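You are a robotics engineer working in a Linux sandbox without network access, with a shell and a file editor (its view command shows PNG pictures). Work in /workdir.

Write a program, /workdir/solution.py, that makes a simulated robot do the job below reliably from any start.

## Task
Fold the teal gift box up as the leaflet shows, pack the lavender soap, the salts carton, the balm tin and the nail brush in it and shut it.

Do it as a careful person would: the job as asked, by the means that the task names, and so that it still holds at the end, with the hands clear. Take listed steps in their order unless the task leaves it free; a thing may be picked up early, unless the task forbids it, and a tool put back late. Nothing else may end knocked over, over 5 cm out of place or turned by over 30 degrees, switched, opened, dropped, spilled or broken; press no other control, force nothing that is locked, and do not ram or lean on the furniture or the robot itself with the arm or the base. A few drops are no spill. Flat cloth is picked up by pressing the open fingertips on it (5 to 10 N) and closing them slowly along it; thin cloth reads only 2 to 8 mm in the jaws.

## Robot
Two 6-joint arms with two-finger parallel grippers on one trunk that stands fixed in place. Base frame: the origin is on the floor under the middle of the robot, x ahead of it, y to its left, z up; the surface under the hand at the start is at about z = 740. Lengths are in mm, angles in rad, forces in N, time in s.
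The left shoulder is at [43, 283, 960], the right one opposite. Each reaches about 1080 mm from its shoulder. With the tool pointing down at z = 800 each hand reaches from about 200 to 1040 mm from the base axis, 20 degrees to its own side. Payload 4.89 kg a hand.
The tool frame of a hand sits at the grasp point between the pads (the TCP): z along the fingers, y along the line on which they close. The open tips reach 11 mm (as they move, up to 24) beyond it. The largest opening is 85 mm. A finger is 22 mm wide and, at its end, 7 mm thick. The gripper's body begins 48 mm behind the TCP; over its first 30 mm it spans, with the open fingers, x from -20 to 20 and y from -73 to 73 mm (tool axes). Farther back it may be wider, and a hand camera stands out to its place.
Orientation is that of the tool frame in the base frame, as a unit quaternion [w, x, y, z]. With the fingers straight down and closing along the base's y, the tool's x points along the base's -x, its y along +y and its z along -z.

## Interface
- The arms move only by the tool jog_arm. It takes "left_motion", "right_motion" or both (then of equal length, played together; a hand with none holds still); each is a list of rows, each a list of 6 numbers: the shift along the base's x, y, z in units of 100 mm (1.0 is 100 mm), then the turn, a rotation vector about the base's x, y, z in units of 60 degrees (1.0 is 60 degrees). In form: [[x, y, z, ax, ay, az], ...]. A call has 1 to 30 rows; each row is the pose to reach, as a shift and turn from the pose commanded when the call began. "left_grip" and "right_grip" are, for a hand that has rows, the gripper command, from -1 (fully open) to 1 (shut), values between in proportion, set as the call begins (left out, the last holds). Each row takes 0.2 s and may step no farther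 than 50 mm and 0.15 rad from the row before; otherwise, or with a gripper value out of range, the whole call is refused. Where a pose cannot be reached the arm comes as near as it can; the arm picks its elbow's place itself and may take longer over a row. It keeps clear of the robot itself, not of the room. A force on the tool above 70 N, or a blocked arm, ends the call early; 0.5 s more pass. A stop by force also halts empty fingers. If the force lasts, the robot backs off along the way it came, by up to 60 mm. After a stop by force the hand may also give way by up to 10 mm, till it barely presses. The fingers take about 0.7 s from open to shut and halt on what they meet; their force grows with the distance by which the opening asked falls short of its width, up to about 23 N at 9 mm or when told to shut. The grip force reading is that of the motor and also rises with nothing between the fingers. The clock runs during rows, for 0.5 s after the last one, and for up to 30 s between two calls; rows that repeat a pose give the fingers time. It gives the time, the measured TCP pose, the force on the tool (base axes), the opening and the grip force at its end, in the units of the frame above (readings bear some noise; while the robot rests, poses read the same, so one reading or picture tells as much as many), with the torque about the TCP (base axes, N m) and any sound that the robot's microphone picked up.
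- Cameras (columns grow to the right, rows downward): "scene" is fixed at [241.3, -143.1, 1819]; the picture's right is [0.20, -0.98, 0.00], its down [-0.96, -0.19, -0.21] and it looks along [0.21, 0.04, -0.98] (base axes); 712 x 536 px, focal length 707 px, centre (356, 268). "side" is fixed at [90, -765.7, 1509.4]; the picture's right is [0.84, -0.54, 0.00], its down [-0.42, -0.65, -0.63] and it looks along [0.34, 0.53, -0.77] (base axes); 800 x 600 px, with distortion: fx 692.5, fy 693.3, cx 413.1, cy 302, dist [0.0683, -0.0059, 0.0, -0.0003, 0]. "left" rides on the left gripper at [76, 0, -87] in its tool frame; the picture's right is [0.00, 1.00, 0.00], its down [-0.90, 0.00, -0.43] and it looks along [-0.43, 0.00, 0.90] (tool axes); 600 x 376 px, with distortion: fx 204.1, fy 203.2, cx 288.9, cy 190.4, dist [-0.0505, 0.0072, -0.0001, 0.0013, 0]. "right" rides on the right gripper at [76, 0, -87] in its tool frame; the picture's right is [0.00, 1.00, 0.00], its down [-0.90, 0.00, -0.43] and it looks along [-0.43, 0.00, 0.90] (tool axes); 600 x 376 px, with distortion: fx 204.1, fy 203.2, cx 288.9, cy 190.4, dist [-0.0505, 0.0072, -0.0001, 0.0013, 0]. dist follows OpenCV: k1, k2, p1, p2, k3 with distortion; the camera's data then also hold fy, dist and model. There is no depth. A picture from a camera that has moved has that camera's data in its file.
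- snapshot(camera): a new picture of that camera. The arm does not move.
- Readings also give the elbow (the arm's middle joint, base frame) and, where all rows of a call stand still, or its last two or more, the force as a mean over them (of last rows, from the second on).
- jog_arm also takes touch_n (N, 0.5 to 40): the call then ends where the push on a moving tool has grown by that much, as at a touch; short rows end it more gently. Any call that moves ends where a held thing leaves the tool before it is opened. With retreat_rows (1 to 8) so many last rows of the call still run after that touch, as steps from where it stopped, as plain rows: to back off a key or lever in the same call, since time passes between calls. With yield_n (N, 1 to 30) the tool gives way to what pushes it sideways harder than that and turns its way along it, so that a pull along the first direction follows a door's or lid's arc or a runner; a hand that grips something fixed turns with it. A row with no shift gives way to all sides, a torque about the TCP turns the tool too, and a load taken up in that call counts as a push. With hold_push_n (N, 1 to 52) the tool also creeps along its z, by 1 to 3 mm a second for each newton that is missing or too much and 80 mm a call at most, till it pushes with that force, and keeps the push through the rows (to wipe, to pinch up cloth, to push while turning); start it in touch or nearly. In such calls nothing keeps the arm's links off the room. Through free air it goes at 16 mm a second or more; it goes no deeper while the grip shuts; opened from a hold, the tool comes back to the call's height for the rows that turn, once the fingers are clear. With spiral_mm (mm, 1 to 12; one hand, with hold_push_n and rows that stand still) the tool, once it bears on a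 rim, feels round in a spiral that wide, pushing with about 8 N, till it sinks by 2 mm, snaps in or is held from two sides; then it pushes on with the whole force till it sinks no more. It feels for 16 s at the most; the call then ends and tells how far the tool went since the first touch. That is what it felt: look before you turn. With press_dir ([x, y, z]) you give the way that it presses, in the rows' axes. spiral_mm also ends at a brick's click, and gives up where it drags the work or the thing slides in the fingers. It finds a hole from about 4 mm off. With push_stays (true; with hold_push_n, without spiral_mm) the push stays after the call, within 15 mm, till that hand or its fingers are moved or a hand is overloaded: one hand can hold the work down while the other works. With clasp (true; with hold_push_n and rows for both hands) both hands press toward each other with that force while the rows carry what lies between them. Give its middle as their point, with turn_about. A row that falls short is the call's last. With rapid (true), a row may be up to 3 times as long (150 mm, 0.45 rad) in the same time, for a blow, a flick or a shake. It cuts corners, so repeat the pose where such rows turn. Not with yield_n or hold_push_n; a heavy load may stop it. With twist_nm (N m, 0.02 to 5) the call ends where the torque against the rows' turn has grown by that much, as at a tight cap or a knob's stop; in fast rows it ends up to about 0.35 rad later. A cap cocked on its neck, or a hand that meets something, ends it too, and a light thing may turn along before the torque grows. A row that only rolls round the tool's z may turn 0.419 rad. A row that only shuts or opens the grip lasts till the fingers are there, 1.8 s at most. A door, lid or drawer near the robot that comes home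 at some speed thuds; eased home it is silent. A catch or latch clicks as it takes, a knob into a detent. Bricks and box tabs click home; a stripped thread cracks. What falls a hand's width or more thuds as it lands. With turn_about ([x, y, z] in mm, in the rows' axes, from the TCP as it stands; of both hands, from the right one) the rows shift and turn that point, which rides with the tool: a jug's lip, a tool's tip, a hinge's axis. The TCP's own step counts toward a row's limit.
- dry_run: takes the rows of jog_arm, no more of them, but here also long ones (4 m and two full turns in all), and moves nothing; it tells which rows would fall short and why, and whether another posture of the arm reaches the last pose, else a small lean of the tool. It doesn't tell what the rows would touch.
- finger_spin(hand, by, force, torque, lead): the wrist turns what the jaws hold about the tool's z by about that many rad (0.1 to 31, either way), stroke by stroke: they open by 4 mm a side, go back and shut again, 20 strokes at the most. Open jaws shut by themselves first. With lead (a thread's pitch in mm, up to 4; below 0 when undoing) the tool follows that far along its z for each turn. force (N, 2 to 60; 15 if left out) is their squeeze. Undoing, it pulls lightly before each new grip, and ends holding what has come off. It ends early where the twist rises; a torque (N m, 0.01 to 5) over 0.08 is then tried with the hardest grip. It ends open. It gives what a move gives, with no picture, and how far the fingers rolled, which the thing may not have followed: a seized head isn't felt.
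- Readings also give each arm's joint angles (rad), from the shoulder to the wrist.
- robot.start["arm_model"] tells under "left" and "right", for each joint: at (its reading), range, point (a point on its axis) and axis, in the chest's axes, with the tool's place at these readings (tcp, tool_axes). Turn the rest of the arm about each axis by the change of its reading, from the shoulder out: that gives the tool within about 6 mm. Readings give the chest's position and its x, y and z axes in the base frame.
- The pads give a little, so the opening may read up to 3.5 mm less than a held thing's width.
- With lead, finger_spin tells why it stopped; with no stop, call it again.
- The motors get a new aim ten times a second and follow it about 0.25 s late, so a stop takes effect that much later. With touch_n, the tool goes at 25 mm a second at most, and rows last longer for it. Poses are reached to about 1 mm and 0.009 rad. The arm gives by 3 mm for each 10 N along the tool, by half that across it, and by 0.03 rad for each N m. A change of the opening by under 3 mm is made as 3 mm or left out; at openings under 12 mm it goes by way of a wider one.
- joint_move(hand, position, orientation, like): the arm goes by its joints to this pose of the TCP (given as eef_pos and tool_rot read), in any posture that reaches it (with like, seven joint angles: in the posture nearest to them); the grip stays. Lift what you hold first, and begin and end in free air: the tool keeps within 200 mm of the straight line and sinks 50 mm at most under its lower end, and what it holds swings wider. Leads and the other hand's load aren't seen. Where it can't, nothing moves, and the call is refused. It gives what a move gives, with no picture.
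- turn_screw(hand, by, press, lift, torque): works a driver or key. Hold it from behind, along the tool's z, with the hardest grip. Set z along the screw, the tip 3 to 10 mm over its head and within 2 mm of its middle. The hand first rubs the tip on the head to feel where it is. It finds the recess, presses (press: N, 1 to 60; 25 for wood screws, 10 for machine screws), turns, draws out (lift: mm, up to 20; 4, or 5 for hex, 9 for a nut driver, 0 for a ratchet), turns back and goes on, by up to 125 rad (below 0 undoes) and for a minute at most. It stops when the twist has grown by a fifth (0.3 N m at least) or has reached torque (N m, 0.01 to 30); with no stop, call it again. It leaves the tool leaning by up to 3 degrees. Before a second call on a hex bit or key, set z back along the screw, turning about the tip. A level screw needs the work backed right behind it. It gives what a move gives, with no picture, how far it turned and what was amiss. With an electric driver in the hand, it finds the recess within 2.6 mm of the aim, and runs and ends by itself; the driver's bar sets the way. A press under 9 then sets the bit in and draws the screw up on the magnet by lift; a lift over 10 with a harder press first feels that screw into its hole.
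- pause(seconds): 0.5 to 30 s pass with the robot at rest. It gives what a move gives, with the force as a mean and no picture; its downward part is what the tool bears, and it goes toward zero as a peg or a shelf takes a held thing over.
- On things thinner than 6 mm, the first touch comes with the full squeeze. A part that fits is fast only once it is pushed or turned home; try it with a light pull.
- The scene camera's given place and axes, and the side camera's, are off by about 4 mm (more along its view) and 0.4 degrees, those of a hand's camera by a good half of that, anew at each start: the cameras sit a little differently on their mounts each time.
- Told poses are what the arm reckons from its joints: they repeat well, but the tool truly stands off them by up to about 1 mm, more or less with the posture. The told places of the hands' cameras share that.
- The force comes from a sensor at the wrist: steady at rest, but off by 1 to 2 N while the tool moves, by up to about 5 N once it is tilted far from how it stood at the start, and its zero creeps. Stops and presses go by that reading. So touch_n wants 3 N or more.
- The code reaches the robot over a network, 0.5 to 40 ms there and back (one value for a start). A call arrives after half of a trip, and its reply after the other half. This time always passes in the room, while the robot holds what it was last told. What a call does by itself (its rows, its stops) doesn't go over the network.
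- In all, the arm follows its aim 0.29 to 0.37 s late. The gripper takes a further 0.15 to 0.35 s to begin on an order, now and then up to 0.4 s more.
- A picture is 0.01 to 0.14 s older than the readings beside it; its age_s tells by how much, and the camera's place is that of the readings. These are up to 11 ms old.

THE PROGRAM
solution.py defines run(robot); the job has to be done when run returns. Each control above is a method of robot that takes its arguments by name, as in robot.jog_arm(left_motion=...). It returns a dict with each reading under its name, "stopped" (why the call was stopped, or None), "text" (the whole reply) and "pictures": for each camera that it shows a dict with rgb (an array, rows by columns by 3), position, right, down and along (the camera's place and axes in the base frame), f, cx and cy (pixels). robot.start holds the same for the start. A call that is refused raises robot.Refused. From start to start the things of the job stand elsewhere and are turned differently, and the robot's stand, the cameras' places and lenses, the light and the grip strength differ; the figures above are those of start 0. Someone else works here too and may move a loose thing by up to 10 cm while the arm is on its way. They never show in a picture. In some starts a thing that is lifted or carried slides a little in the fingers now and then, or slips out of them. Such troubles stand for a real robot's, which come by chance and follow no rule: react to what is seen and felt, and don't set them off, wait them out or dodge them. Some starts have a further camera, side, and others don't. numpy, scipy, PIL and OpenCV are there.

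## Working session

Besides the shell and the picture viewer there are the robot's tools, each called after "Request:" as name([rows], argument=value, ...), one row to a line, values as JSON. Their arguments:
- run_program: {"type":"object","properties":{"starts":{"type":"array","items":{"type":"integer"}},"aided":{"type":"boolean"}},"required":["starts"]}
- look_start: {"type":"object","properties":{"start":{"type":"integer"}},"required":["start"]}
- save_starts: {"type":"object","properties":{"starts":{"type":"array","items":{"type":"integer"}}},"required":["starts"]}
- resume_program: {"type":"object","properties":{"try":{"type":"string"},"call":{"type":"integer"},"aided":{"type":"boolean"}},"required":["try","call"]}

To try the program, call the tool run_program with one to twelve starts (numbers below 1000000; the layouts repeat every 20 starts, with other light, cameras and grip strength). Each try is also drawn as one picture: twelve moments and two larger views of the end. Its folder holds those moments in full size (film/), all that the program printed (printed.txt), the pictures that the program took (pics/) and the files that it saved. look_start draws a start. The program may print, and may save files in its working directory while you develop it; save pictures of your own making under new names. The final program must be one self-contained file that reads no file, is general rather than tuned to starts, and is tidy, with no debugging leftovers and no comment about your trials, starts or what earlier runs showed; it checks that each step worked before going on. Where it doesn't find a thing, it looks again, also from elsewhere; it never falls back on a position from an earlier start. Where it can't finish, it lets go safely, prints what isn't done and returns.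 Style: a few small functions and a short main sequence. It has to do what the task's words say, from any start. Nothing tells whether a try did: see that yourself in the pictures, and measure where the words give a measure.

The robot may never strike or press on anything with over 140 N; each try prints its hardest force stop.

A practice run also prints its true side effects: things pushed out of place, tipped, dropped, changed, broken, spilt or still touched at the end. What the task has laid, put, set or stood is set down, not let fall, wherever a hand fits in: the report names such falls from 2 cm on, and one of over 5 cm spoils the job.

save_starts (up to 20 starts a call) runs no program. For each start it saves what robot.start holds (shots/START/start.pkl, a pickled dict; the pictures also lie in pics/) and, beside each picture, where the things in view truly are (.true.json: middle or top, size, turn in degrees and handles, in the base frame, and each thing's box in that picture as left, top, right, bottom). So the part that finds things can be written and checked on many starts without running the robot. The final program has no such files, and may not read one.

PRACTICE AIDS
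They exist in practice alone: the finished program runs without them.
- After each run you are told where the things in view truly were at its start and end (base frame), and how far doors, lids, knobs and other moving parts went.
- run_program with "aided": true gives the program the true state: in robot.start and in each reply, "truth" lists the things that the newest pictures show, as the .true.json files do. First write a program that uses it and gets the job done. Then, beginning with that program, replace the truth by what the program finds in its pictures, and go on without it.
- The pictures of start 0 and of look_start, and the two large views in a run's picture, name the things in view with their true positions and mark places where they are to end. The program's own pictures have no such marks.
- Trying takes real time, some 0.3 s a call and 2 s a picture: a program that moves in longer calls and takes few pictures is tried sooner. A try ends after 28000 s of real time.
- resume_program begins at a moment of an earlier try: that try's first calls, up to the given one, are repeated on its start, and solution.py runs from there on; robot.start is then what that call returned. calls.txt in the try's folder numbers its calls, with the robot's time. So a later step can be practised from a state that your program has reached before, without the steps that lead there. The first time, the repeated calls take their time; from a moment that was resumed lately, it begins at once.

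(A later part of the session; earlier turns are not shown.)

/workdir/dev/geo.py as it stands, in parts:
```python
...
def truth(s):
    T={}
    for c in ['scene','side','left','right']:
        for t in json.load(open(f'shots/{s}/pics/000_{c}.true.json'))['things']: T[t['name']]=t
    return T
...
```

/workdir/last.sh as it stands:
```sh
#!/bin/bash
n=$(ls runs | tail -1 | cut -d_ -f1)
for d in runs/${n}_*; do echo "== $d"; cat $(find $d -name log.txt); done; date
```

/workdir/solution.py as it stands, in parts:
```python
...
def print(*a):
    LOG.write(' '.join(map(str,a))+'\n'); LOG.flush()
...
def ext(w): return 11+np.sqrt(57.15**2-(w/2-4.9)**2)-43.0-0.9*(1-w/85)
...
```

View /workdir/v/a.png

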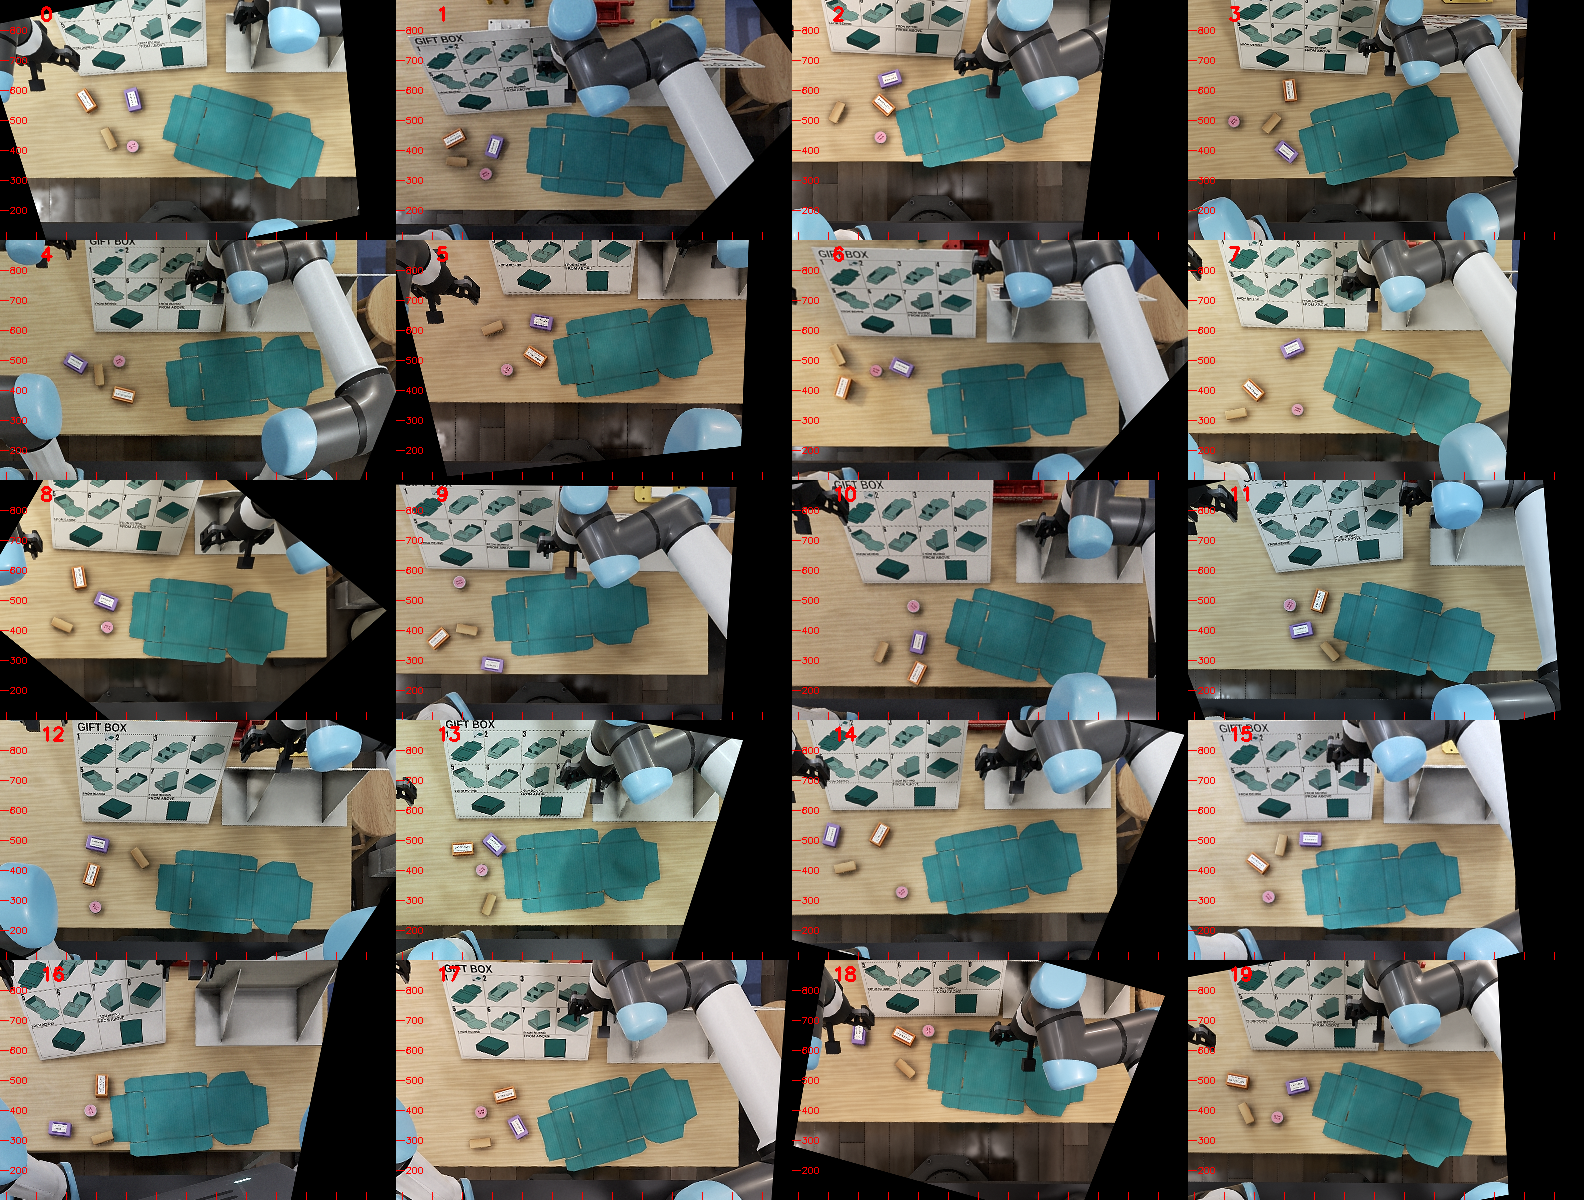

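```bash
cd /workdir
cat > dev/core.py <<'EOF'
import numpy as np
import cv2
from scipy.spatial.transform import Rotation

TABLE = 740.0
HANDS = ("left", "right")


class Trouble(Exception):
    """A step could not be done."""


def turn(x, y, z):
    return Rotation.from_rotvec(np.radians([x, y, z]))


def reach(opening):
    """How far the fingertips stand beyond the TCP at this opening."""
    return np.sqrt(57.15 ** 2 - (opening / 2 - 4.9) ** 2) - 32.3


def tcp_of(pose):
    """pose: fingertips' x, y, z; the camera's side (deg); the hand's lean to +x and +y (deg); the opening."""
    x, y, z, side, lean_x, lean_y, opening = pose
    rot = turn(-lean_y, lean_x, 0) * turn(0, 0, side - 180) * turn(0, 180, 0)
    return np.array([x, y, z]) - rot.apply([0, 0, reach(opening)]), rot


class Frame:
    """A place on the table, with a heading in degrees."""

    def __init__(self, x=0.0, y=0.0, yaw=0.0):
        self.origin, self.yaw, self.rot = np.array([x, y, TABLE]), yaw, turn(0, 0, yaw)

    def out(self, points):
        return self.origin + self.rot.apply(points)

    def into(self, points):
        return self.rot.inv().apply(np.asarray(points) - self.origin)

    def pose(self, x, y, z, side, lean_x=0, lean_y=0, opening=0):
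        lean = self.rot.apply([lean_x, lean_y, 0])
        return np.array([*self.out([x, y, z]), side + self.yaw, lean[0], lean[1], opening])


class Arms:
    """Moves the hands through lists of poses and keeps the last readings."""

    def __init__(self, robot):
        self.robot, self.reading = robot, robot.start
        self.aim, self.pose = {}, {}
        for hand in HANDS:
            self.resync(hand, 180, self.reading[hand + "_width"])

    def tcp(self, hand):
        w, x, y, z = self.reading[hand + "_tool_rot"]
        return np.array(self.reading[hand + "_eef_pos"], float), Rotation.from_quat([x, y, z, w])

    def tip(self, hand):
        at, rot = self.tcp(hand)
        return at + rot.apply([0, 0, reach(self.reading[hand + "_width"])])

    def force(self, hand):
        return np.array(self.reading[hand + "_wrist_force"], float)

    def resync(self, hand, side, opening):
        """Takes the measured pose as the commanded one."""
        at, rot = self.aim[hand] = self.tcp(hand)
        up = -rot.apply([0, 0, 1])
        lean = np.degrees(up[:2] / np.sinc(np.arccos(min(up[2], 1)) / np.pi))
        camera = (turn(-lean[1], lean[0], 0).inv() * rot).apply([1, 0, 0])
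        side += (np.degrees(np.arctan2(camera[1], camera[0])) - side + 180) % 360 - 180
        self.pose[hand] = np.array([*(at - up * reach(opening)), side, *lean, opening])

    def rows(self, paths, step):
        """Cuts the paths of one or both hands into rows of equal number."""
        rows = {hand: [self.pose[hand]] for hand in paths}
        for i in range(max(map(len, paths.values()))):
            legs = {hand: (rows[hand][-1], path[min(i, len(path) - 1)]) for hand, path in paths.items()}
            count = max(max(np.linalg.norm((b - a)[:3]) / step, np.linalg.norm((b - a)[3:6]) / 7.8, 1)
                        for a, b in legs.values())
            for hand, (a, b) in legs.items():
                rows[hand] += list(np.linspace(a, b, int(np.ceil(count)) + 1)[1:])
        return {hand: r[1:] for hand, r in rows.items()}

    def go(self, step=40, grip=None, touch=None, **paths):
        """Moves along the given poses, `step` mm a row. Returns True if a touch ended the move."""
        rows = self.rows({hand: np.atleast_2d(path) for hand, path in paths.items()}, step)
        for first in range(0, len(next(iter(rows.values()))), 30):
            call = {"touch_n": touch} if touch else {}
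            for hand in rows:
                at, rot = self.aim[hand]
                part = rows[hand][first:first + 30]
                tcps = [tcp_of(pose) for pose in part]
                call[hand + "_motion"] = [[*((p - at) / 100), *((r * rot.inv()).as_rotvec() * 3 / np.pi)] for p, r in tcps]
                call[hand + "_grip"] = float(1 - 2 * rows[hand][-1][6] / 85) if grip is None else grip
                self.aim[hand], self.pose[hand] = tcps[-1], part[-1]
            self.reading = self.robot.jog_arm(**call)
            if self.reading["stopped"]:
                for hand in rows:
                    self.resync(hand, self.pose[hand][3], self.pose[hand][6])
                if touch and "as much as was asked" in self.reading["stopped"]:
                    return True
                raise Trouble("the arm was stopped: " + self.reading["stopped"])
        return False

    def shifted(self, hand, shift):
        """The hand's commanded pose, shifted along the base's axes."""
        return self.pose[hand] + np.r_[shift, 0, 0, 0, 0]

    def look(self, camera):
        return self.robot.snapshot(camera=camera)["pictures"][camera]
EOF
cat > dev/dbg.py <<'EOF'
import time
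np.set_printoptions(precision=1, suppress=True, linewidth=200)
LOG=open('log.txt','a')
def log(*a):
    LOG.write(' '.join(map(str,a))+'\n'); LOG.flush()
TRUTH={}; FRESH=[]
class Spy:
    def __init__(s,robot):
        s._r=robot; s.start=robot.start; s.n=0; s.note(robot.start)
    def note(s,rep):
        for t in rep.get('truth') or []: TRUTH[t['name']]=t
        FRESH[:]=[t['name'] for t in rep.get('truth') or []]
        ex=[l[:200] for l in rep.get('text','').split('\n') if not l.startswith(('left_','right_','left joints','right joints','chest','clock','stops so','taken'))]
        if ex and s.n: log('   #%d'%s.n,ex)
        return rep
    def __getattr__(s,name):
        def call(**kw):
            s.n+=1
            return s.note(getattr(s._r,name)(**kw))
        return call
def true_box():
    t=TRUTH['teal gift box']; return Frame(t['centre'][0],t['centre'][1],(t['yaw'])%360-180)
def short(n): return {'back wall':'bw','front wall':'fw','wall top':'top','inner wall':'iw','lid':'lid','lid flap':'flap'}.get(n[14:]) or ''.join(w[0] for w in n.split()[3:])
def angles(): return {short(n):TRUTH[n]['now'] for n in FRESH if 'now' in TRUTH[n]}
def show(arms,box,tag,*hands):
    o=f"[{tag}] #{arms.robot.n} t={arms.reading['clock']}"
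    for h in hands:
        o+=f" {h[0]}:{box.into(arms.tip(h))} F{box.rot.inv().apply(arms.force(h))}"
        if arms.reading[h+'_width']>0.5: o+=f" w{arms.reading[h+'_width']}"
    if 'teal gift box' in TRUTH:
        t=TRUTH['teal gift box']
        o+=f" box{box.into(t['centre'])} {t['yaw']%360-180-box.yaw:.0f}"+(f" tilt{t['tilt']:.0f} " if t['tilt'] else ' ')
    o+=' '.join(f"{k}={v:.0f}" for k,v in angles().items() if abs(v)>=1)
    log(o)
EOF
cat > dev/e3.py <<'EOF'
def press(arms, hand, newtons):
    for _ in range(3):
        missing = newtons - arms.force(hand)[2]
        if abs(missing) < max(2, newtons / 6): return
        arms.go(**{hand: arms.shifted(hand, [0, 0, -missing / 3.0])})

def lift(arms, box, hand, at, hinge, length, side, over, lean):
    """at(u, z) -> (x, y, z) of the finger's face"""
    def face(u, z, lean=(0, 0)): return box.pose(*at(u + 11, z), side, *lean)
    outward = box.rot.apply(np.subtract(at(1, 0), at(0, 0)))
    def arc(a, inset, below): 
        return hinge + length * np.cos(np.radians(a)) + 1.5*np.sin(np.radians(a)) - inset, length * np.sin(np.radians(a)) - below
    arms.go(**{hand: [face(hinge + length + 7, 75), face(hinge + length + 7, 8)]})
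    arms.go(**{hand: face(hinge + length + 7, -2)}, step=5); show(arms, box, 'down', hand)
    arms.go(**{hand: face(*arc(0, 6.5, 2.5))}, step=5); show(arms, box, 'preload', hand)
    arms.go(**{hand: [face(*arc(a, 6.5, 2.5-a/15)) for a in (5, 10, 15, 20, 25, 30)]}); show(arms, box, '30', hand)
    arms.go(**{hand: [face(hinge + length + 6, 20), face(hinge + length + 6, 1.5)]}, step=10); show(arms, box, 'rest', hand)
    arms.go(**{hand: [face(*arc(a, 3, 10)) for a in (14, 22, 30, 38, 46)]}, step=10); show(arms, box, '46', hand)
    top = length - 12
    arms.go(**{hand: [face(*arc(a, 2, 10), np.multiply(lean,(a-46)/34)) for a in (56, 68, 80)]}, step=10); show(arms, box, '80', hand)
    for o in over:
        arms.go(**{hand: face(hinge + 1.5 - (top - 1.5) * np.tan(np.radians(o - 90)) - 2, top, lean)}, step=10); show(arms, box, f'over{o}', hand)
        arms.go(**{hand: face(hinge + 25, top, lean)}, step=15); show(arms, box, 'free', hand)
    arms.go(**{hand: face(hinge + 25, 75, lean)})

def ear(arms, box, hand, sx, sy, side, lean, over):
    def at(a, z):
        a = np.radians(a)
        off = 1.5 + 11 * abs(np.cos(a)) + 7 * abs(np.sin(a))
        r = 38
        return box.pose(sx * (81.5 - r * np.sin(a) + off * np.cos(a)), sy * (78.3 + r * np.cos(a) + off * np.sin(a)), z, side, 0, lean)
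    arms.go(**{hand: [at(-20, 75), at(-20, 36)]})
    arms.go(**{hand: [at(a, 36) for a in np.linspace(0, over, 8)]}); show(arms, box, f'ear{over}', hand)
    arms.go(**{hand: [at(65, 36), at(65, 75)]}, step=20); show(arms, box, 'free', hand)

def run(robot):
    arms = Arms(Spy(robot)); box = true_box()
    edge = {526:355, 332:205, 458:305, 344:205}[int(box.origin[0])]
    arms.go(left=arms.shifted('left', [0, 0, 1075 - arms.pose['left'][2]]), right=arms.shifted('right', [0, 0, 1075 - arms.pose['right'][2]]))
    L = lambda b, z: b.pose(0, 30, z, 270, 0, 25)
    R = lambda b, z: b.pose(0, -200, z, 180, 0, -5)
    arms.go(left=[box.pose(0, 110, 330, 270, 0, 10), L(box, 14)], right=[box.pose(0, -220, 330, 180), R(box, 12)])
    arms.go(left=L(box, 4), right=R(box, 0), step=5); show(arms, box, 'pressed', *HANDS)
    goal = Frame(edge + 152, box.origin[1] - 20, 0)
    way = [Frame(*(box.origin + (goal.origin - box.origin) * f)[:2], box.yaw * (1 - f)) for f in np.linspace(0, 1, 9)[1:]]
    arms.go(left=[L(b, 4) for b in way], right=[R(b, 0) for b in way], step=12); show(arms, goal, 'dragged', *HANDS)
    arms.go(right=R(goal, 60)); arms.look('left'); box = true_box()
    press(arms, 'left', 38); show(arms, box, 'held', 'left')
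    lift(arms, box, 'right', lambda u, z: (u, -30, z), 81.5, 51.1, 180, (90, 105), (0, -18))
    arms.look('left')
    arms.go(right=[box.pose(100, -130, 75, 180, 0, -10), box.pose(-120, -130, 75, 180, 0, -10)])
    lift(arms, box, 'right', lambda u, z: (-u, -30, z), 81.5, 51.1, 180, (106,), (0, -18))
    arms.look('left'); show(arms, box, 'sides', 'left')
    ear(arms, box, 'right', -1, -1, 180, -18, 106)
    ear(arms, box, 'right', 1, -1, 180, -18, 106)
    arms.go(right=box.pose(0, -220, 120, 180, 0, -18))
    arms.look('left'); show(arms, box, 'ears', 'left')
    arms.go(left=[L(box,60), box.pose(0,30,150,270,0,25,85)]); arms.look('left'); show(arms, box, 'end', 'left'); arms.look('scene')
EOF
cat dev/core.py dev/dbg.py dev/e3.py > solution.py
```

```text
(no output)
```

Request:
run_program(starts=[0,12], aided=true)

```text
start 0: the program crashed; ended at 0 s after 1 calls; force stops 0; side effects: none; picture: runs/008_start0/film.png
truly, at the start (base frame, mm): teal gift box middle [458.0, -221.0, 741.0], turned 164.0 degrees; lavender soap middle [563.0, 76.0, 750.0], turned 14.0 degrees; teal gift box inside top [458.0, -222.0, 743.0], turned 164.0 degrees; salts carton middle [561.0, 228.0, 750.0], turned -148.0 degrees; balm tin middle [410.0, 77.0, 749.0], turned 114.0 degrees; nail brush middle [436.0, 153.0, 750.0], turned -154.0 degrees; gift box leaflet middle [756.0, 49.0, 873.0], turned -86.0 degrees; boat leaflet middle [751.0, -440.0, 873.0], turned 90.0 degrees; teal gift box left side middle [561.0, -250.0, 741.0], turned to -0.0 degrees (shut 90.0, open 0.0); teal gift box left back ear middle [531.0, -353.0, 741.0], turned to 0.0 degrees (shut 90.0, open 0.0); teal gift box left front ear middle [591.0, -147.0, 741.0], turned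 to -0.0 degrees (shut 90.0, open 0.0); teal gift box back wall middle [428.0, -324.0, 741.0], turned to -0.0 degrees (shut 90.0, open 0.0); teal gift box left lid wing middle [492.0, -452.0, 741.0], turned to 0.0 degrees (shut 90.0, open 0.0); teal gift box inner wall middle [504.0, -62.0, 741.0], turned to -0.0 degrees (shut 90.0, open 0.0); teal gift box front wall middle [488.0, -117.0, 741.0], turned to -0.0 degrees (shut 90.0, open 0.0); teal gift box wall top middle [496.0, -90.0, 741.0], turned to -0.0 degrees (shut 90.0, open 0.0)
truly, at the end (base frame, mm): teal gift box middle [458.0, -221.0, 741.0], turned 164.0 degrees; lavender soap middle [563.0, 76.0, 750.0], turned 14.0 degrees; teal gift box inside top [458.0, -222.0, 743.0], turned 164.0 degrees; salts carton middle [561.0, 228.0, 750.0], turned -148.0 degrees; balm tin middle [410.0, 77.0, 749.0], turned 114.0 degrees; nail brush middle [436.0, 153.0, 750.0], turned -154.0 degrees; gift box leaflet middle [756.0, 49.0, 873.0], turned -86.0 degrees; boat leaflet middle [751.0, -440.0, 873.0], turned 90.0 degrees; teal gift box left side middle [561.0, -250.0, 741.0], turned to -0.0 degrees (shut 90.0, open 0.0); teal gift box left back ear middle [531.0, -353.0, 741.0], turned to 0.0 degrees (shut 90.0, open 0.0); teal gift box left front ear middle [591.0, -147.0, 741.0], turned to -0.0 degrees (shut 90.0, open 0.0); teal gift box back wall middle [428.0, -324.0, 741.0], turned to -0.0 degrees (shut 90.0, open 0.0); teal gift box left lid wing middle [492.0, -452.0, 741.0], turned to 0.0 degrees (shut 90.0, open 0.0); teal gift box inner wall middle [504.0, -62.0, 741.0], turned to -0.0 degrees (shut 90.0, open 0.0); teal gift box front wall middle [488.0, -117.0, 741.0], turned to -0.0 degrees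 (shut 90.0, open 0.0); teal gift box wall top middle [496.0, -90.0, 741.0], turned to -0.0 degrees (shut 90.0, open 0.0)
truly, parts that move: teal gift box left side turns from 90 (shut) to 0 (open) degrees: -0 at the start, -0 to -0 on the way, -0 at the end; teal gift box left back ear turns from 90 (shut) to 0 (open) degrees: 0 at the start, 0 to 0 on the way, 0 at the end; teal gift box left front ear turns from 90 (shut) to 0 (open) degrees: -0 at the start, -0 to -0 on the way, -0 at the end; teal gift box back wall turns from 90 (shut) to 0 (open) degrees: -0 at the start, -0 to -0 on the way, -0 at the end; teal gift box left lid wing turns from 90 (shut) to 0 (open) degrees: 0 at the start, 0 to 0 on the way, 0 at the end; teal gift box inner wall turns from 90 (shut) to 0 (open) degrees: -0 at the start, -0 to -0 on the way, -0 at the end; teal gift box front wall turns from 90 (shut) to 0 (open) degrees: -0 at the start, -0 to -0 on the way, -0 at the end; teal gift box wall top turns from 90 (shut) to 0 (open) degrees: -0 at the start, -0 to -0 on the way, -0 at the end
Traceback (most recent call last):
  File "solution.py", line 185, in run
    arms.go(left=arms.shifted('left', [0, 0, 1075 - arms.pose['left'][2]]), right=arms.shifted('right', [0, 0, 1075 - arms.pose['right'][2]]))
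    ~~~~~~~^^^^^^^^^^^^^^^^^^^^^^^^^^^^^^^^^^^^^^^^^^^^^^^^^^^^^^^^^^^^^^^^^^^^^^^^^^^^^^^^^^^^^^^^^^^^^^^^^^^^^^^^^^^^^^^^^^^^^^^^^^^^^^^^^^^
  File "solution.py", line 98, in go
    self.reading = self.robot.jog_arm(**call)
                   ~~~~~~~~~~~~~~~~~~^^^^^^^^
  File "solution.py", line 131, in call
    return s.note(getattr(s._r,name)(**kw))
                  ~~~~~~~~~~~~~~~~~~^^^^^^
Refused: -1.0070588235294116 is not a number from -1 to 1

start 12: the program crashed; ended at 0 s after 1 calls; force stops 0; side effects: none; picture: runs/008_start12/film.png
truly, at the start (base frame, mm): teal gift box middle [332.0, -205.0, 741.0], turned 175.0 degrees; lavender soap middle [485.0, 184.0, 750.0], turned -102.0 degrees; teal gift box inside top [332.0, -206.0, 743.0], turned 175.0 degrees; salts carton middle [384.0, 204.0, 750.0], turned 163.0 degrees; balm tin middle [277.0, 190.0, 749.0], turned 50.0 degrees; nail brush middle [439.0, 45.0, 750.0], turned 36.0 degrees; boat leaflet middle [651.0, -440.0, 873.0], turned 90.0 degrees; teal gift box left side middle [439.0, -214.0, 741.0], turned to -0.0 degrees (shut 90.0, open 0.0); gift box leaflet middle [656.0, 26.0, 873.0], turned -90.0 degrees; teal gift box left back ear middle [430.0, -320.0, 741.0], turned to 0.0 degrees (shut 90.0, open 0.0); teal gift box left front ear middle [447.0, -106.0, 741.0], turned to -0.0 degrees (shut 90.0, open 0.0); boat hull middle [855.0, -220.0, 764.0], turned 90.0 degrees; teal gift box left lid wing middle [411.0, -424.0, 741.0], turned to 0.0 degrees (shut 90.0, open 0.0); teal gift box back wall middle [323.0, -312.0, 741.0], turned to -0.0 degrees (shut 90.0, open 0.0); boat funnel middle [905.0, 115.0, 762.0], turned 90.0 degrees; teal gift box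 front wall middle [341.0, -98.0, 741.0], turned to -0.0 degrees (shut 90.0, open 0.0)
truly, at the end (base frame, mm): teal gift box middle [332.0, -205.0, 741.0], turned 175.0 degrees; lavender soap middle [485.0, 184.0, 750.0], turned -102.0 degrees; teal gift box inside top [332.0, -206.0, 743.0], turned 175.0 degrees; salts carton middle [384.0, 204.0, 750.0], turned 163.0 degrees; balm tin middle [277.0, 190.0, 749.0], turned 50.0 degrees; nail brush middle [439.0, 45.0, 750.0], turned 36.0 degrees; boat leaflet middle [651.0, -440.0, 873.0], turned 90.0 degrees; teal gift box left side middle [439.0, -214.0, 741.0], turned to -0.0 degrees (shut 90.0, open 0.0); gift box leaflet middle [656.0, 26.0, 873.0], turned -90.0 degrees; teal gift box left back ear middle [430.0, -320.0, 741.0], turned to 0.0 degrees (shut 90.0, open 0.0); teal gift box left front ear middle [447.0, -106.0, 741.0], turned to -0.0 degrees (shut 90.0, open 0.0); boat hull middle [855.0, -220.0, 764.0], turned 90.0 degrees; teal gift box left lid wing middle [411.0, -424.0, 741.0], turned to 0.0 degrees (shut 90.0, open 0.0); teal gift box back wall middle [323.0, -312.0, 741.0], turned to -0.0 degrees (shut 90.0, open 0.0); boat funnel middle [905.0, 115.0, 762.0], turned 90.0 degrees; teal gift box front wall middle [341.0, -98.0, 741.0], turned to -0.0 degrees (shut 90.0, open 0.0)
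truly, parts that move: teal gift box left side turns from 90 (shut) to 0 (open) degrees: -0 at the start, -0 to -0 on the way, -0 at the end; teal gift box left back ear turns from 90 (shut) to 0 (open) degrees: 0 at the start, 0 to 0 on the way, 0 at the end; teal gift box left front ear turns from 90 (shut) to 0 (open) degrees: -0 at the start, -0 to -0 on the way, -0 at the end; teal gift box left lid wing turns from 90 (shut) to 0 (open) degrees: 0 at the start, 0 to 0 on the way, 0 at the end; teal gift box back wall turns from 90 (shut) to 0 (open) degrees: -0 at the start, -0 to -0 on the way, -0 at the end; teal gift box front wall turns from 90 (shut) to 0 (open) degrees: -0 at the start, -0 to -0 on the way, -0 at the end
Traceback (most recent call last):
  File "solution.py", line 185, in run
    arms.go(left=arms.shifted('left', [0, 0, 1075 - arms.pose['left'][2]]), right=arms.shifted('right', [0, 0, 1075 - arms.pose['right'][2]]))
    ~~~~~~~^^^^^^^^^^^^^^^^^^^^^^^^^^^^^^^^^^^^^^^^^^^^^^^^^^^^^^^^^^^^^^^^^^^^^^^^^^^^^^^^^^^^^^^^^^^^^^^^^^^^^^^^^^^^^^^^^^^^^^^^^^^^^^^^^^^
  File "solution.py", line 98, in go
    self.reading = self.robot.jog_arm(**call)
                   ~~~~~~~~~~~~~~~~~~^^^^^^^^
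  File "solution.py", line 131, in call
    return s.note(getattr(s._r,name)(**kw))
                  ~~~~~~~~~~~~~~~~~~^^^^^^
Refused: -1.0070588235294116 is not a number from -1 to 1
```

```bash
cd /workdir; ./last.sh
```

```text
== runs/008_start0
== runs/008_start12
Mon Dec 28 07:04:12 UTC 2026
```

```bash
cd /workdir; sed -i 's|float(1 - 2 \* rows\[hand\]\[-1\]\[6\] / 85) if grip|max(-1.0, 1 - 2 * rows[hand][-1][6] / 85) if grip|' dev/core.py
cat > dev/mock.py <<'EOF'
"""Kinematic stand-in: python3 dev/mock.py START [file]; reports reach, joint limits, clearances."""
import sys,pickle,json,os,runpy,copy,numpy as np
from scipy.spatial.transform import Rotation as Ro
sys.path.insert(0,os.path.dirname(__file__)); from geo import truth
EDGE={0:305,1:205,2:355,3:305,4:255,5:355,6:205,7:255,8:305,9:255,10:205,11:255,12:205,13:205,14:255,15:205,16:255,17:205,18:355,19:255}
IDX=[0,1,3,4,5,6]
class Arm:
    def __init__(s,m):
        s.at=np.array(m['at'])[IDX]; s.rng=np.array(m['range'])[IDX]
        s.pt=np.array(m['point'])[IDX]+[0,0,960]; s.ax=np.array(m['axis'])[IDX]; s.ax/=np.linalg.norm(s.ax,axis=1)[:,None]
        s.tcp=np.array(m['tcp'])+[0,0,960]; s.R=Ro.from_matrix(np.array(m['tool_axes']).T).as_matrix(); s.q=s.at.copy()
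    def fk(s,q):
        R=np.eye(3);t=np.zeros(3);P=[];A=[]
        for p,a,d in zip(s.pt,s.ax,q-s.at):
            P.append(R@p+t);A.append(R@a)
            Ri=Ro.from_rotvec(a*d).as_matrix(); t=R@(p-Ri@p)+t; R=R@Ri
        return R@s.tcp+t,R@s.R,np.array(P),np.array(A)
    def ik(s,p,R):
        q=s.q.copy()
        for i in range(30):
            x,Rx,P,A=s.fk(q); e=np.r_[p-x,300*Ro.from_matrix(R@Rx.T).as_rotvec()]
            if np.linalg.norm(e)<.05:break
            J=np.vstack([np.cross(A,x-P).T,300*A.T]); q=np.clip(q+np.linalg.solve(J.T@J+25*np.eye(6),J.T@e),*s.rng.T)
        s.q=q; return np.linalg.norm(e)
    def balls(s,w):
        x,R,P,A=s.fk(s.q); B=[];N=[]
        def cap(n,a,b,r):
            k=int(np.linalg.norm(b-a)/(r*.6))+2
            for u in np.linspace(0,1,k): B.append([*(a+(b-a)*u),r]);N.append(n)
        T=lambda *v:x+R@np.array(v,float)
        W=T(0,0,-242); w1=P[4]; ax=(P[3]-w1)/np.linalg.norm(P[3]-w1)
        cap('upper',P[1],P[2]-ax*131,54); cap('elbow',P[2]-ax*160,P[2]+ax*10,58); cap('fore',P[2],P[3],42)
        cap('w1',P[3]+ax*15,w1,42); cap('w2',w1+(w1-W)*.2,W,42); cap('w3',T(0,0,-260),T(0,0,-110),42)
        cap('cam',T(76,0,-100),T(76,0,-100),29); cap('mount',T(30,0,-130),T(70,0,-115),12)
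        e=np.sqrt(57.15**2-(w/2-4.9)**2)-32.3; o=48+w/85*8
        cap('body',T(0,-o,-66),T(0,o,-66),20); cap('body',T(0,-25,-90),T(0,25,-90),28)
        for g in(-1,1):
            cap('link',T(0,g*o,-60),T(0,g*(w/2+12),e-42),14); cap('finger',T(0,g*(w/2+4),e-40),T(0,g*(w/2+3),e-8),9)
        return np.array(B),N
class Refused(Exception):pass
class Mock:
    Refused=Refused
    def __init__(s,n):
        s.start=pickle.load(open(f'/workdir/shots/{n}/start.pkl','rb')); s.T=truth(n); s.start['truth']=list(s.T.values()); s.edge=EDGE[n]
        s.a={h:Arm(s.start['arm_model'][h]) for h in('left','right')}; s.rd={k:v for k,v in s.start.items() if k not in('pictures','arm_model')}
        s.cmd={h:(np.array(s.rd[h+'_eef_pos']),Ro.from_quat(np.roll(s.rd[h+'_tool_rot'],-1))) for h in s.a}; s.n=0; s.warn=20
    def room(s,B,N):
        e=s.edge; p=B[:,:3]; r=B[:,3]; out={}
        def seg(a,b):
            a=np.array(a,float);d=np.array(b)-a;q=p[:,[0,2]]-a;u=np.clip(q@d/(d@d),0,1);return np.linalg.norm(q-u[:,None]*d,axis=1)
        out['boat']=seg((e+545,740),(e+405,1005))-r; out['gift']=seg((e+335,740),(e+470,1005))-r
        arm=np.array([n in('upper',) for n in N]); fin=np.array([n in('finger','link') for n in N])
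        out['trunk']=np.where(arm,999,np.hypot(np.maximum(p[:,0]-162,0),np.maximum(p[:,2]-797,0))-r)
        out['table']=np.where(fin,999,p[:,2]-740-r)
        return {k:(v.min(),N[v.argmin()]) for k,v in out.items()}
    def jog_arm(s,**k):
        s.n+=1; H=[h for h in s.a if h+'_motion' in k]; n=len(k[H[0]+'_motion']); assert 1<=n<=30 and all(len(k[h+'_motion'])==n for h in H)
        json.dumps(k); worst={}; c0=dict(s.cmd)
        for h in H:
            if h+'_grip' in k: assert -1<=k[h+'_grip']<=1; s.rd[h+'_width']=round(42.5*(1-k[h+'_grip']),1)
        for i in range(n):
            for h in H:
                r=np.array(k[h+'_motion'][i]); p=c0[h][0]+r[:3]*100; R=Ro.from_rotvec(r[3:]*np.pi/3)*c0[h][1]
                assert np.linalg.norm(p-s.cmd[h][0])<=50,('step',s.n,i,p-s.cmd[h][0]); assert (R*s.cmd[h][1].inv()).magnitude()<=.15,('turn',s.n,i)
                s.cmd[h]=(p,R); err=s.a[h].ik(p,R.as_matrix())
                if err>1: worst[h+' UNREACHED']=(-err,str(s.a[h].q.round(2)))
                if abs(np.sin(s.a[h].q[4]))<.3: worst[h+' wrist singular']=(0,str(s.a[h].q.round(2)))
            b={h:s.a[h].balls(s.rd[h+'_width']) for h in s.a}; (L,NL),(Rr,NR)=b['left'],b['right']
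            D=np.linalg.norm(L[:,None,:3]-Rr[None,:,:3],axis=2)-L[:,None,3]-Rr[None,:,3]; u,v=np.unravel_index(D.argmin(),D.shape)
            cand={'arms':(D.min(),NL[u]+'/'+NR[v])}
            for h in H: cand.update({h[0]+'-'+kk:vv for kk,vv in s.room(*b[h]).items()})
            for kk,vv in cand.items():
                if vv[0]<worst.get(kk,(s.warn,))[0]: worst[kk]=vv
        if worst:
            f=sys._getframe(1); st=[]
            while f:
                if f.f_code.co_filename.endswith(FILE) and f.f_code.co_name not in('go','call'): st.append(f'{f.f_code.co_name}:{f.f_lineno}')
                f=f.f_back
            print(f'#{s.n}',st[:3],{kk:f'{v[0]:.0f} {v[1]}' for kk,v in worst.items()})
        for h in s.a:
            s.rd[h+'_eef_pos']=list(s.cmd[h][0]); s.rd[h+'_tool_rot']=list(np.roll(s.cmd[h][1].as_quat(),1))
            w=s.rd[h+'_width']; z=(s.cmd[h][0]+s.cmd[h][1].apply([0,0,np.sqrt(57.15**2-(w/2-4.9)**2)-32.3]))[2]
            s.rd[h+'_wrist_force']=[0,0,max(0,(745-z)*3.)]
        s.rd['clock']=round(s.rd['clock']+.5+.2*n,1); s.rd['text']=''; s.rd['truth']=list(s.T.values())
        return copy.deepcopy(s.rd)
    def pause(s,seconds): s.rd['clock']+=seconds; return copy.deepcopy(s.rd)
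    def snapshot(s,camera): s.n+=1; return {'pictures':{camera:s.start['pictures'][camera]},'text':'','stopped':None,'truth':list(s.T.values())}
if __name__=='__main__':
    FILE=sys.argv[2] if len(sys.argv)>2 else 'solution.py'
    os.makedirs('/tmp/mock',exist_ok=True); path=os.path.abspath(FILE); os.chdir('/tmp/mock')
    for n in sys.argv[1].split(','):
        m=Mock(int(n)); print('--- start',n); runpy.run_path(path,init_globals={'MOCK':m})['run'](m); print('calls',m.n,'time',m.rd['clock'])
EOF
python3 - <<'EOF'
s=open('/workdir/dev/e3.py').read()
s=s.replace("    arms.go(right=R(goal, 60));","    mock_box(goal)\n    arms.go(right=R(goal, 60));")
open('/workdir/dev/e3.py','w').write(s)
open('/workdir/dev/dbg.py','a').write('''def mock_box(f):
    if 'MOCK' in globals(): MOCK.T['teal gift box'].update(centre=[*f.origin[:2],741],yaw=f.yaw+180)
''')
EOF
cat dev/core.py dev/dbg.py dev/e3.py > solution.py; time python3 dev/mock.py 0,12
```

```text
Traceback (most recent call last):
  File "/workdir/dev/mock.py", line 92, in <module>
    m=Mock(int(n)); print('--- start',n); runpy.run_path(path,init_globals={'MOCK':m})['run'](m); print('calls',m.n,'time',m.rd['clock'])
  File "/workdir/dev/mock.py", line 44, in __init__
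    s.start=pickle.load(open(f'/workdir/shots/{n}/start.pkl','rb')); s.T=truth(n); s.start['truth']=list(s.T.values()); s.edge=EDGE[n]
                                                                         ~~~~~^^^
  File "/workdir/dev/geo.py", line 8, in truth
    for t in json.load(open(f'shots/{s}/pics/000_{c}.true.json'))['things']: T[t['name']]=t
                       ~~~~^^^^^^^^^^^^^^^^^^^^^^^^^^^^^^^^^^^^^
FileNotFoundError: [Errno 2] No such file or directory: 'shots/0/pics/000_scene.true.json'

real	0m0.446s
user	0m0.570s
sys	0m0.052s
```

```bash
cd /workdir; sed -i "s|f'shots/{s}/pics|f'/workdir/shots/{s}/pics|" dev/geo.py; time python3 dev/mock.py 0,12
```

```text
--- start 0
#10 ['lift:163', 'run:198'] {'arms': '19 cam/cam'}
#11 ['lift:164', 'run:198'] {'arms': '13 cam/cam'}
#13 ['lift:166', 'run:198'] {'arms': '10 cam/cam'}
#14 ['lift:168', 'run:198'] {'arms': '15 cam/cam'}
calls 43 time 52.3
--- start 12
#10 ['lift:163', 'run:198'] {'arms': '19 cam/cam'}
#11 ['lift:164', 'run:198'] {'arms': '13 cam/cam'}
#13 ['lift:166', 'run:198'] {'arms': '10 cam/cam'}
#14 ['lift:168', 'run:198'] {'arms': '15 cam/cam'}
#22 ['lift:161', 'run:201'] {'right UNREACHED': '-47 [ 0.2 -0.2  2.9  2.8  1.6  0.2]'}
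#23 ['lift:162', 'run:201'] {'right UNREACHED': '-57 [ 0.2 -0.1  2.9  2.9  1.6  0.2]'}
#24 ['lift:163', 'run:201'] {'right UNREACHED': '-39 [ 0.2 -0.   2.9  2.9  1.6  0.2]'}
#25 ['lift:164', 'run:201'] {'right UNREACHED': '-3 [ 0.2 -0.2  2.9  2.6  1.6  0.2]'}
#26 ['lift:165', 'run:201'] {'right UNREACHED': '-52 [ 0.2 -0.1  2.9  2.8  1.6  0.2]'}
#27 ['lift:166', 'run:201'] {'right UNREACHED': '-7 [ 0.2 -0.2  2.9  2.7  1.6  0.2]'}
#28 ['lift:168', 'run:201'] {'right UNREACHED': '-22 [-0.3 -0.5  2.9  2.3  1.3 -0.3]'}
#29 ['lift:170', 'run:201'] {'right UNREACHED': '-10 [-0.3 -0.4  2.9  2.4  1.3 -0.3]'}
#30 ['lift:171', 'run:201'] {'right UNREACHED': '-42 [-0.3 -0.6  2.9  2.2  1.3 -0.3]'}
#33 ['ear:180', 'run:203'] {'right UNREACHED': '-34 [-0.8 -0.8  2.9  1.9  1.4 -0.8]'}
#34 ['ear:181', 'run:203'] {'right UNREACHED': '-11 [-0.7 -0.5  2.9  2.2  1.3 -0.7]'}
calls 43 time 52.7
real	0m1.970s
user	0m2.088s
sys	0m0.068s
```

```bash
cd /workdir
cat > dev/fold.py <<'EOF'


def sin(degrees):
    return np.sin(np.radians(degrees))


def cos(degrees):
    return np.cos(np.radians(degrees))


def press(arms, hand, newtons):
    for _ in range(3):
        missing = newtons - arms.force(hand)[2]
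        if abs(missing) < max(2, newtons / 6): return
        arms.go(**{hand: arms.shifted(hand, [0, 0, -missing / 3.0])})

def holding(box, hand, x, y, z, lean_x=0):
    return box.pose(x, y, z, *((90, lean_x, 20) if hand == 'left' else (270, lean_x, -20)))

def hold(arms, box, hand, x, y, newtons, lean_x=0):
    arms.go(**{hand: [holding(box, hand, x, y, z, lean_x) for z in (75, 14)]})
    arms.go(**{hand: holding(box, hand, x, y, 6.5 - newtons / 2.8, lean_x)}, step=7)
    press(arms, hand, newtons); show(arms, box, 'held', hand)

def park(arms, box, hand, y=None, z=110):
    up = arms.pose[hand].copy(); up[2] = max(up[2], TABLE + 75)
    side = arms.pose[hand][3] - box.yaw
    arms.go(**{hand: [up, box.pose(10, y if y is not None else 170 if hand == 'left' else -200, z, side, 0, 15 if hand == 'left' else -10, up[6])]})

def lift(arms, box, hand, at, hinge, length, side, over, lean):
    def face(u, z, lean=(0, 0)): return box.pose(*at(u + 11, z), side, *lean)
    def arc(a, inset, below): return hinge + length * cos(a) + 1.5*sin(a) - inset, length * sin(a) - below
    arms.go(**{hand: [face(hinge + length + 7, 75), face(hinge + length + 7, 8)]})
    arms.go(**{hand: face(hinge + length + 7, -2)}, step=5); show(arms, box, 'down', hand)
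    arms.go(**{hand: face(*arc(0, 6.5, 2.5))}, step=5); show(arms, box, 'preload', hand)
    arms.go(**{hand: [face(*arc(a, 6.5, 2.5-a/15)) for a in (5, 10, 15, 20, 25, 30)]}); show(arms, box, '30', hand)
    arms.go(**{hand: [face(hinge + length + 6, 20), face(hinge + length + 6, 1.5)]}, step=10); show(arms, box, 'rest', hand)
    arms.go(**{hand: [face(*arc(a, 3, length/5)) for a in (14, 22, 30, 38, 46)]}, step=10); show(arms, box, '46', hand)
    top = length - 12
    arms.go(**{hand: [face(*arc(a, 2, 10), np.multiply(lean,(a-46)/34)) for a in (56, 68, 80)]}, step=10)
    for o in over:
        arms.go(**{hand: face(hinge + 1.5 - (top - 1.5) * np.tan(np.radians(o - 90)) - 2, top, lean)}, step=10); show(arms, box, f'over{o}', hand)
        arms.go(**{hand: face(hinge + 25, top, lean)}, step=15); show(arms, box, 'free', hand)
    arms.go(**{hand: face(hinge + 25, 75, lean)})

def ear(arms, box, hand, sx, sy, side, lean, over):
    def at(a, z):
        off = 1.5 + 7 * abs(cos(a)) + 11 * abs(sin(a))
        r = 38
        return box.pose(sx * (81.5 - r * sin(a) + off * cos(a)), sy * (78.3 + r * cos(a) + off * sin(a)), z, side, *lean)
    arms.go(**{hand: [at(-25, 75), at(-25, 38)]})
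    arms.go(**{hand: [at(a, 38) for a in np.linspace(0, over, 8)]}); show(arms, box, f'ear{over}', hand)
    arms.go(**{hand: [at(65, 38), at(65, 75)]}, step=20); show(arms, box, 'free', hand)

def drag(arms, box, goal):
    arms.go(left=arms.shifted('left', [0, 0, 1075 - arms.pose['left'][2]]), right=arms.shifted('right', [0, 0, 1075 - arms.pose['right'][2]]))
    L = lambda b, z: b.pose(0, 40, z, 150, 0, 10)
    R = lambda b, z: b.pose(20, -190, z, 240, 0, -5)
    arms.go(left=[box.pose(0, 110, 330, 150, 0, 10), L(box, 14)], right=[box.pose(20, -220, 330, 240), R(box, 12)])
    arms.go(left=L(box, 1), right=R(box, 0), step=5); show(arms, box, 'pressed', *HANDS)
    way = [Frame(*(box.origin + (goal.origin - box.origin) * f)[:2], box.yaw * (1 - f)) for f in np.linspace(0, 1, 9)[1:]]
    arms.go(left=[L(b, 1) for b in way], right=[R(b, 0) for b in way], step=12); show(arms, goal, 'dragged', *HANDS)
    arms.go(left=[L(goal, 60), goal.pose(0, 160, 110, 180, 0, 10)], right=R(goal, 75)); mock_box(goal)

def sides(arms, box):
    hold(arms, box, 'right', 0, -25, 38)
    lift(arms, box, 'left', lambda u, z: (u, 35, z), 81.5, 51.1, 180, (90, 105), (0, 18))
    arms.go(left=[box.pose(100, 110, 75, 180, 0, 10), box.pose(-120, 110, 75, 180, 0, 10)])
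    lift(arms, box, 'left', lambda u, z: (-u, 35, z), 81.5, 51.1, 180, (106,), (0, 18))
    park(arms, box, 'right')

def back_ears(arms, box):
    hold(arms, box, 'left', 0, 35, 15)
    ear(arms, box, 'right', -1, -1, 270, (12, -8), 106)
    ear(arms, box, 'right', 1, -1, 270, (0, -15), 106)
    park(arms, box, 'left')

def front_ears(arms, box):
    hold(arms, box, 'right', 0, -25, 30)
    ear(arms, box, 'left', -1, 1, 90, (0, 15), 106)
    ear(arms, box, 'left', 1, 1, 90, (0, 15), 106)

def front(arms, box):
    def face(u, z, lean=0): return box.pose(0, u + 11, z, 90, 0, lean)
    def arc(a, inset, below): return 81.5 + 107.5 * cos(a) + 1.5*sin(a) - inset, 107.5 * sin(a) - below
    arms.go(left=[face(196, 75), face(196, 8)])
    arms.go(left=face(196, -2), step=5); show(arms, box, 'down', 'left')
    arms.go(left=face(*arc(0, 4, 2.5)), step=5); show(arms, box, 'preload', 'left')
    for aa in ((4, 8, 12), (16, 20, 24), (28, 32, 36)):
        arms.go(left=[face(*arc(a, 4+a/15, 2.5-min(a,20)/15)) for a in aa]); show(arms, box, f'{aa}', 'left')
    arms.go(left=[face(197, 40), face(197, 3)], step=15); show(arms, box, 'rest', 'left')
    arms.go(left=[face(*arc(a, 3, 20)) for a in (14, 22, 30, 38, 46)]); show(arms, box, '46', 'left')
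    arms.go(left=[face(*arc(a, 3, 15)) for a in (56, 66, 76, 86)]); show(arms, box, '86', 'left')
    for y, z, lean in ((83, 94, 5), (71, 94, 5), (52, 81, 5), (33, 58, 5), (34.6, 39, 0), (46, 25, 0), (59, 21, 0)):
        arms.go(left=box.pose(0, y, z, 90, 0, lean), step=8); show(arms, box, f'y{y}', 'left')
    arms.go(left=[box.pose(0, 25, 25, 90), box.pose(0, 25, 100, 90)], step=20); show(arms, box, 'free', 'left')
    arms.go(left=box.pose(0, 78, 90, 180, 0, 0, 85)); arms.look('left')
    arms.go(left=box.pose(0, 78, 28, 180, 0, 0, 85), step=20); show(arms, box, 'astride', 'left')
    arms.go(left=[box.pose(0, 78, 14.5, 180, 0, 0, 0)]*6); show(arms, box, 'pinched', 'left')
    arms.go(left=[box.pose(0, 78, 17, 180, 0, 0, 40)]*3+[box.pose(0, 78, 90, 180, 0, 0, 40)]); show(arms, box, 'free', 'left')
EOF
cat > dev/e4.py <<'EOF'
def run(robot):
    arms = Arms(Spy(robot)); box = true_box()
    edge = {526:355, 332:205, 458:305, 344:205, 461:255,447:255,391:205}[int(box.origin[0])]
    drag(arms, box, Frame(edge + 152, box.origin[1] - 20, 0)); arms.look('left'); box = true_box()
    sides(arms, box); arms.go(left=box.pose(0,60,150,180,0,0)); arms.look('left'); show(arms, box, 'SIDES'); box = true_box(); park(arms, box, 'left')
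    back_ears(arms, box); arms.look('left'); show(arms, box, 'BACK EARS'); box = true_box()
    front_ears(arms, box); park(arms, box, 'right'); arms.go(left=box.pose(0,30,150,90,0,0)); arms.look('left'); show(arms, box, 'EARS'); box = true_box(); park(arms, box, 'left')
    hold(arms, box, 'right', 0, -25, 30)
    front(arms, box); park(arms, box, 'right'); arms.look('left'); arms.look('scene'); show(arms, box, 'FRONT')
EOF
cat dev/core.py dev/dbg.py dev/fold.py dev/e4.py > solution.py; time python3 dev/mock.py 0,12,13,5
```

```text
--- start 0
#77 ['front:244', 'run:257'] {'arms': '19 w3/w3'}
calls 85 time 113.6
--- start 12
#77 ['front:244', 'run:257'] {'arms': '19 w3/w3'}
calls 85 time 114.2
--- start 13
#77 ['front:244', 'run:257'] {'arms': '19 w3/w3'}
calls 85 time 113.8
--- start 5
#77 ['front:244', 'run:257'] {'arms': '19 w3/w3'}
calls 85 time 113.4
real	0m7.019s
user	0m6.694s
sys	0m0.298s
```

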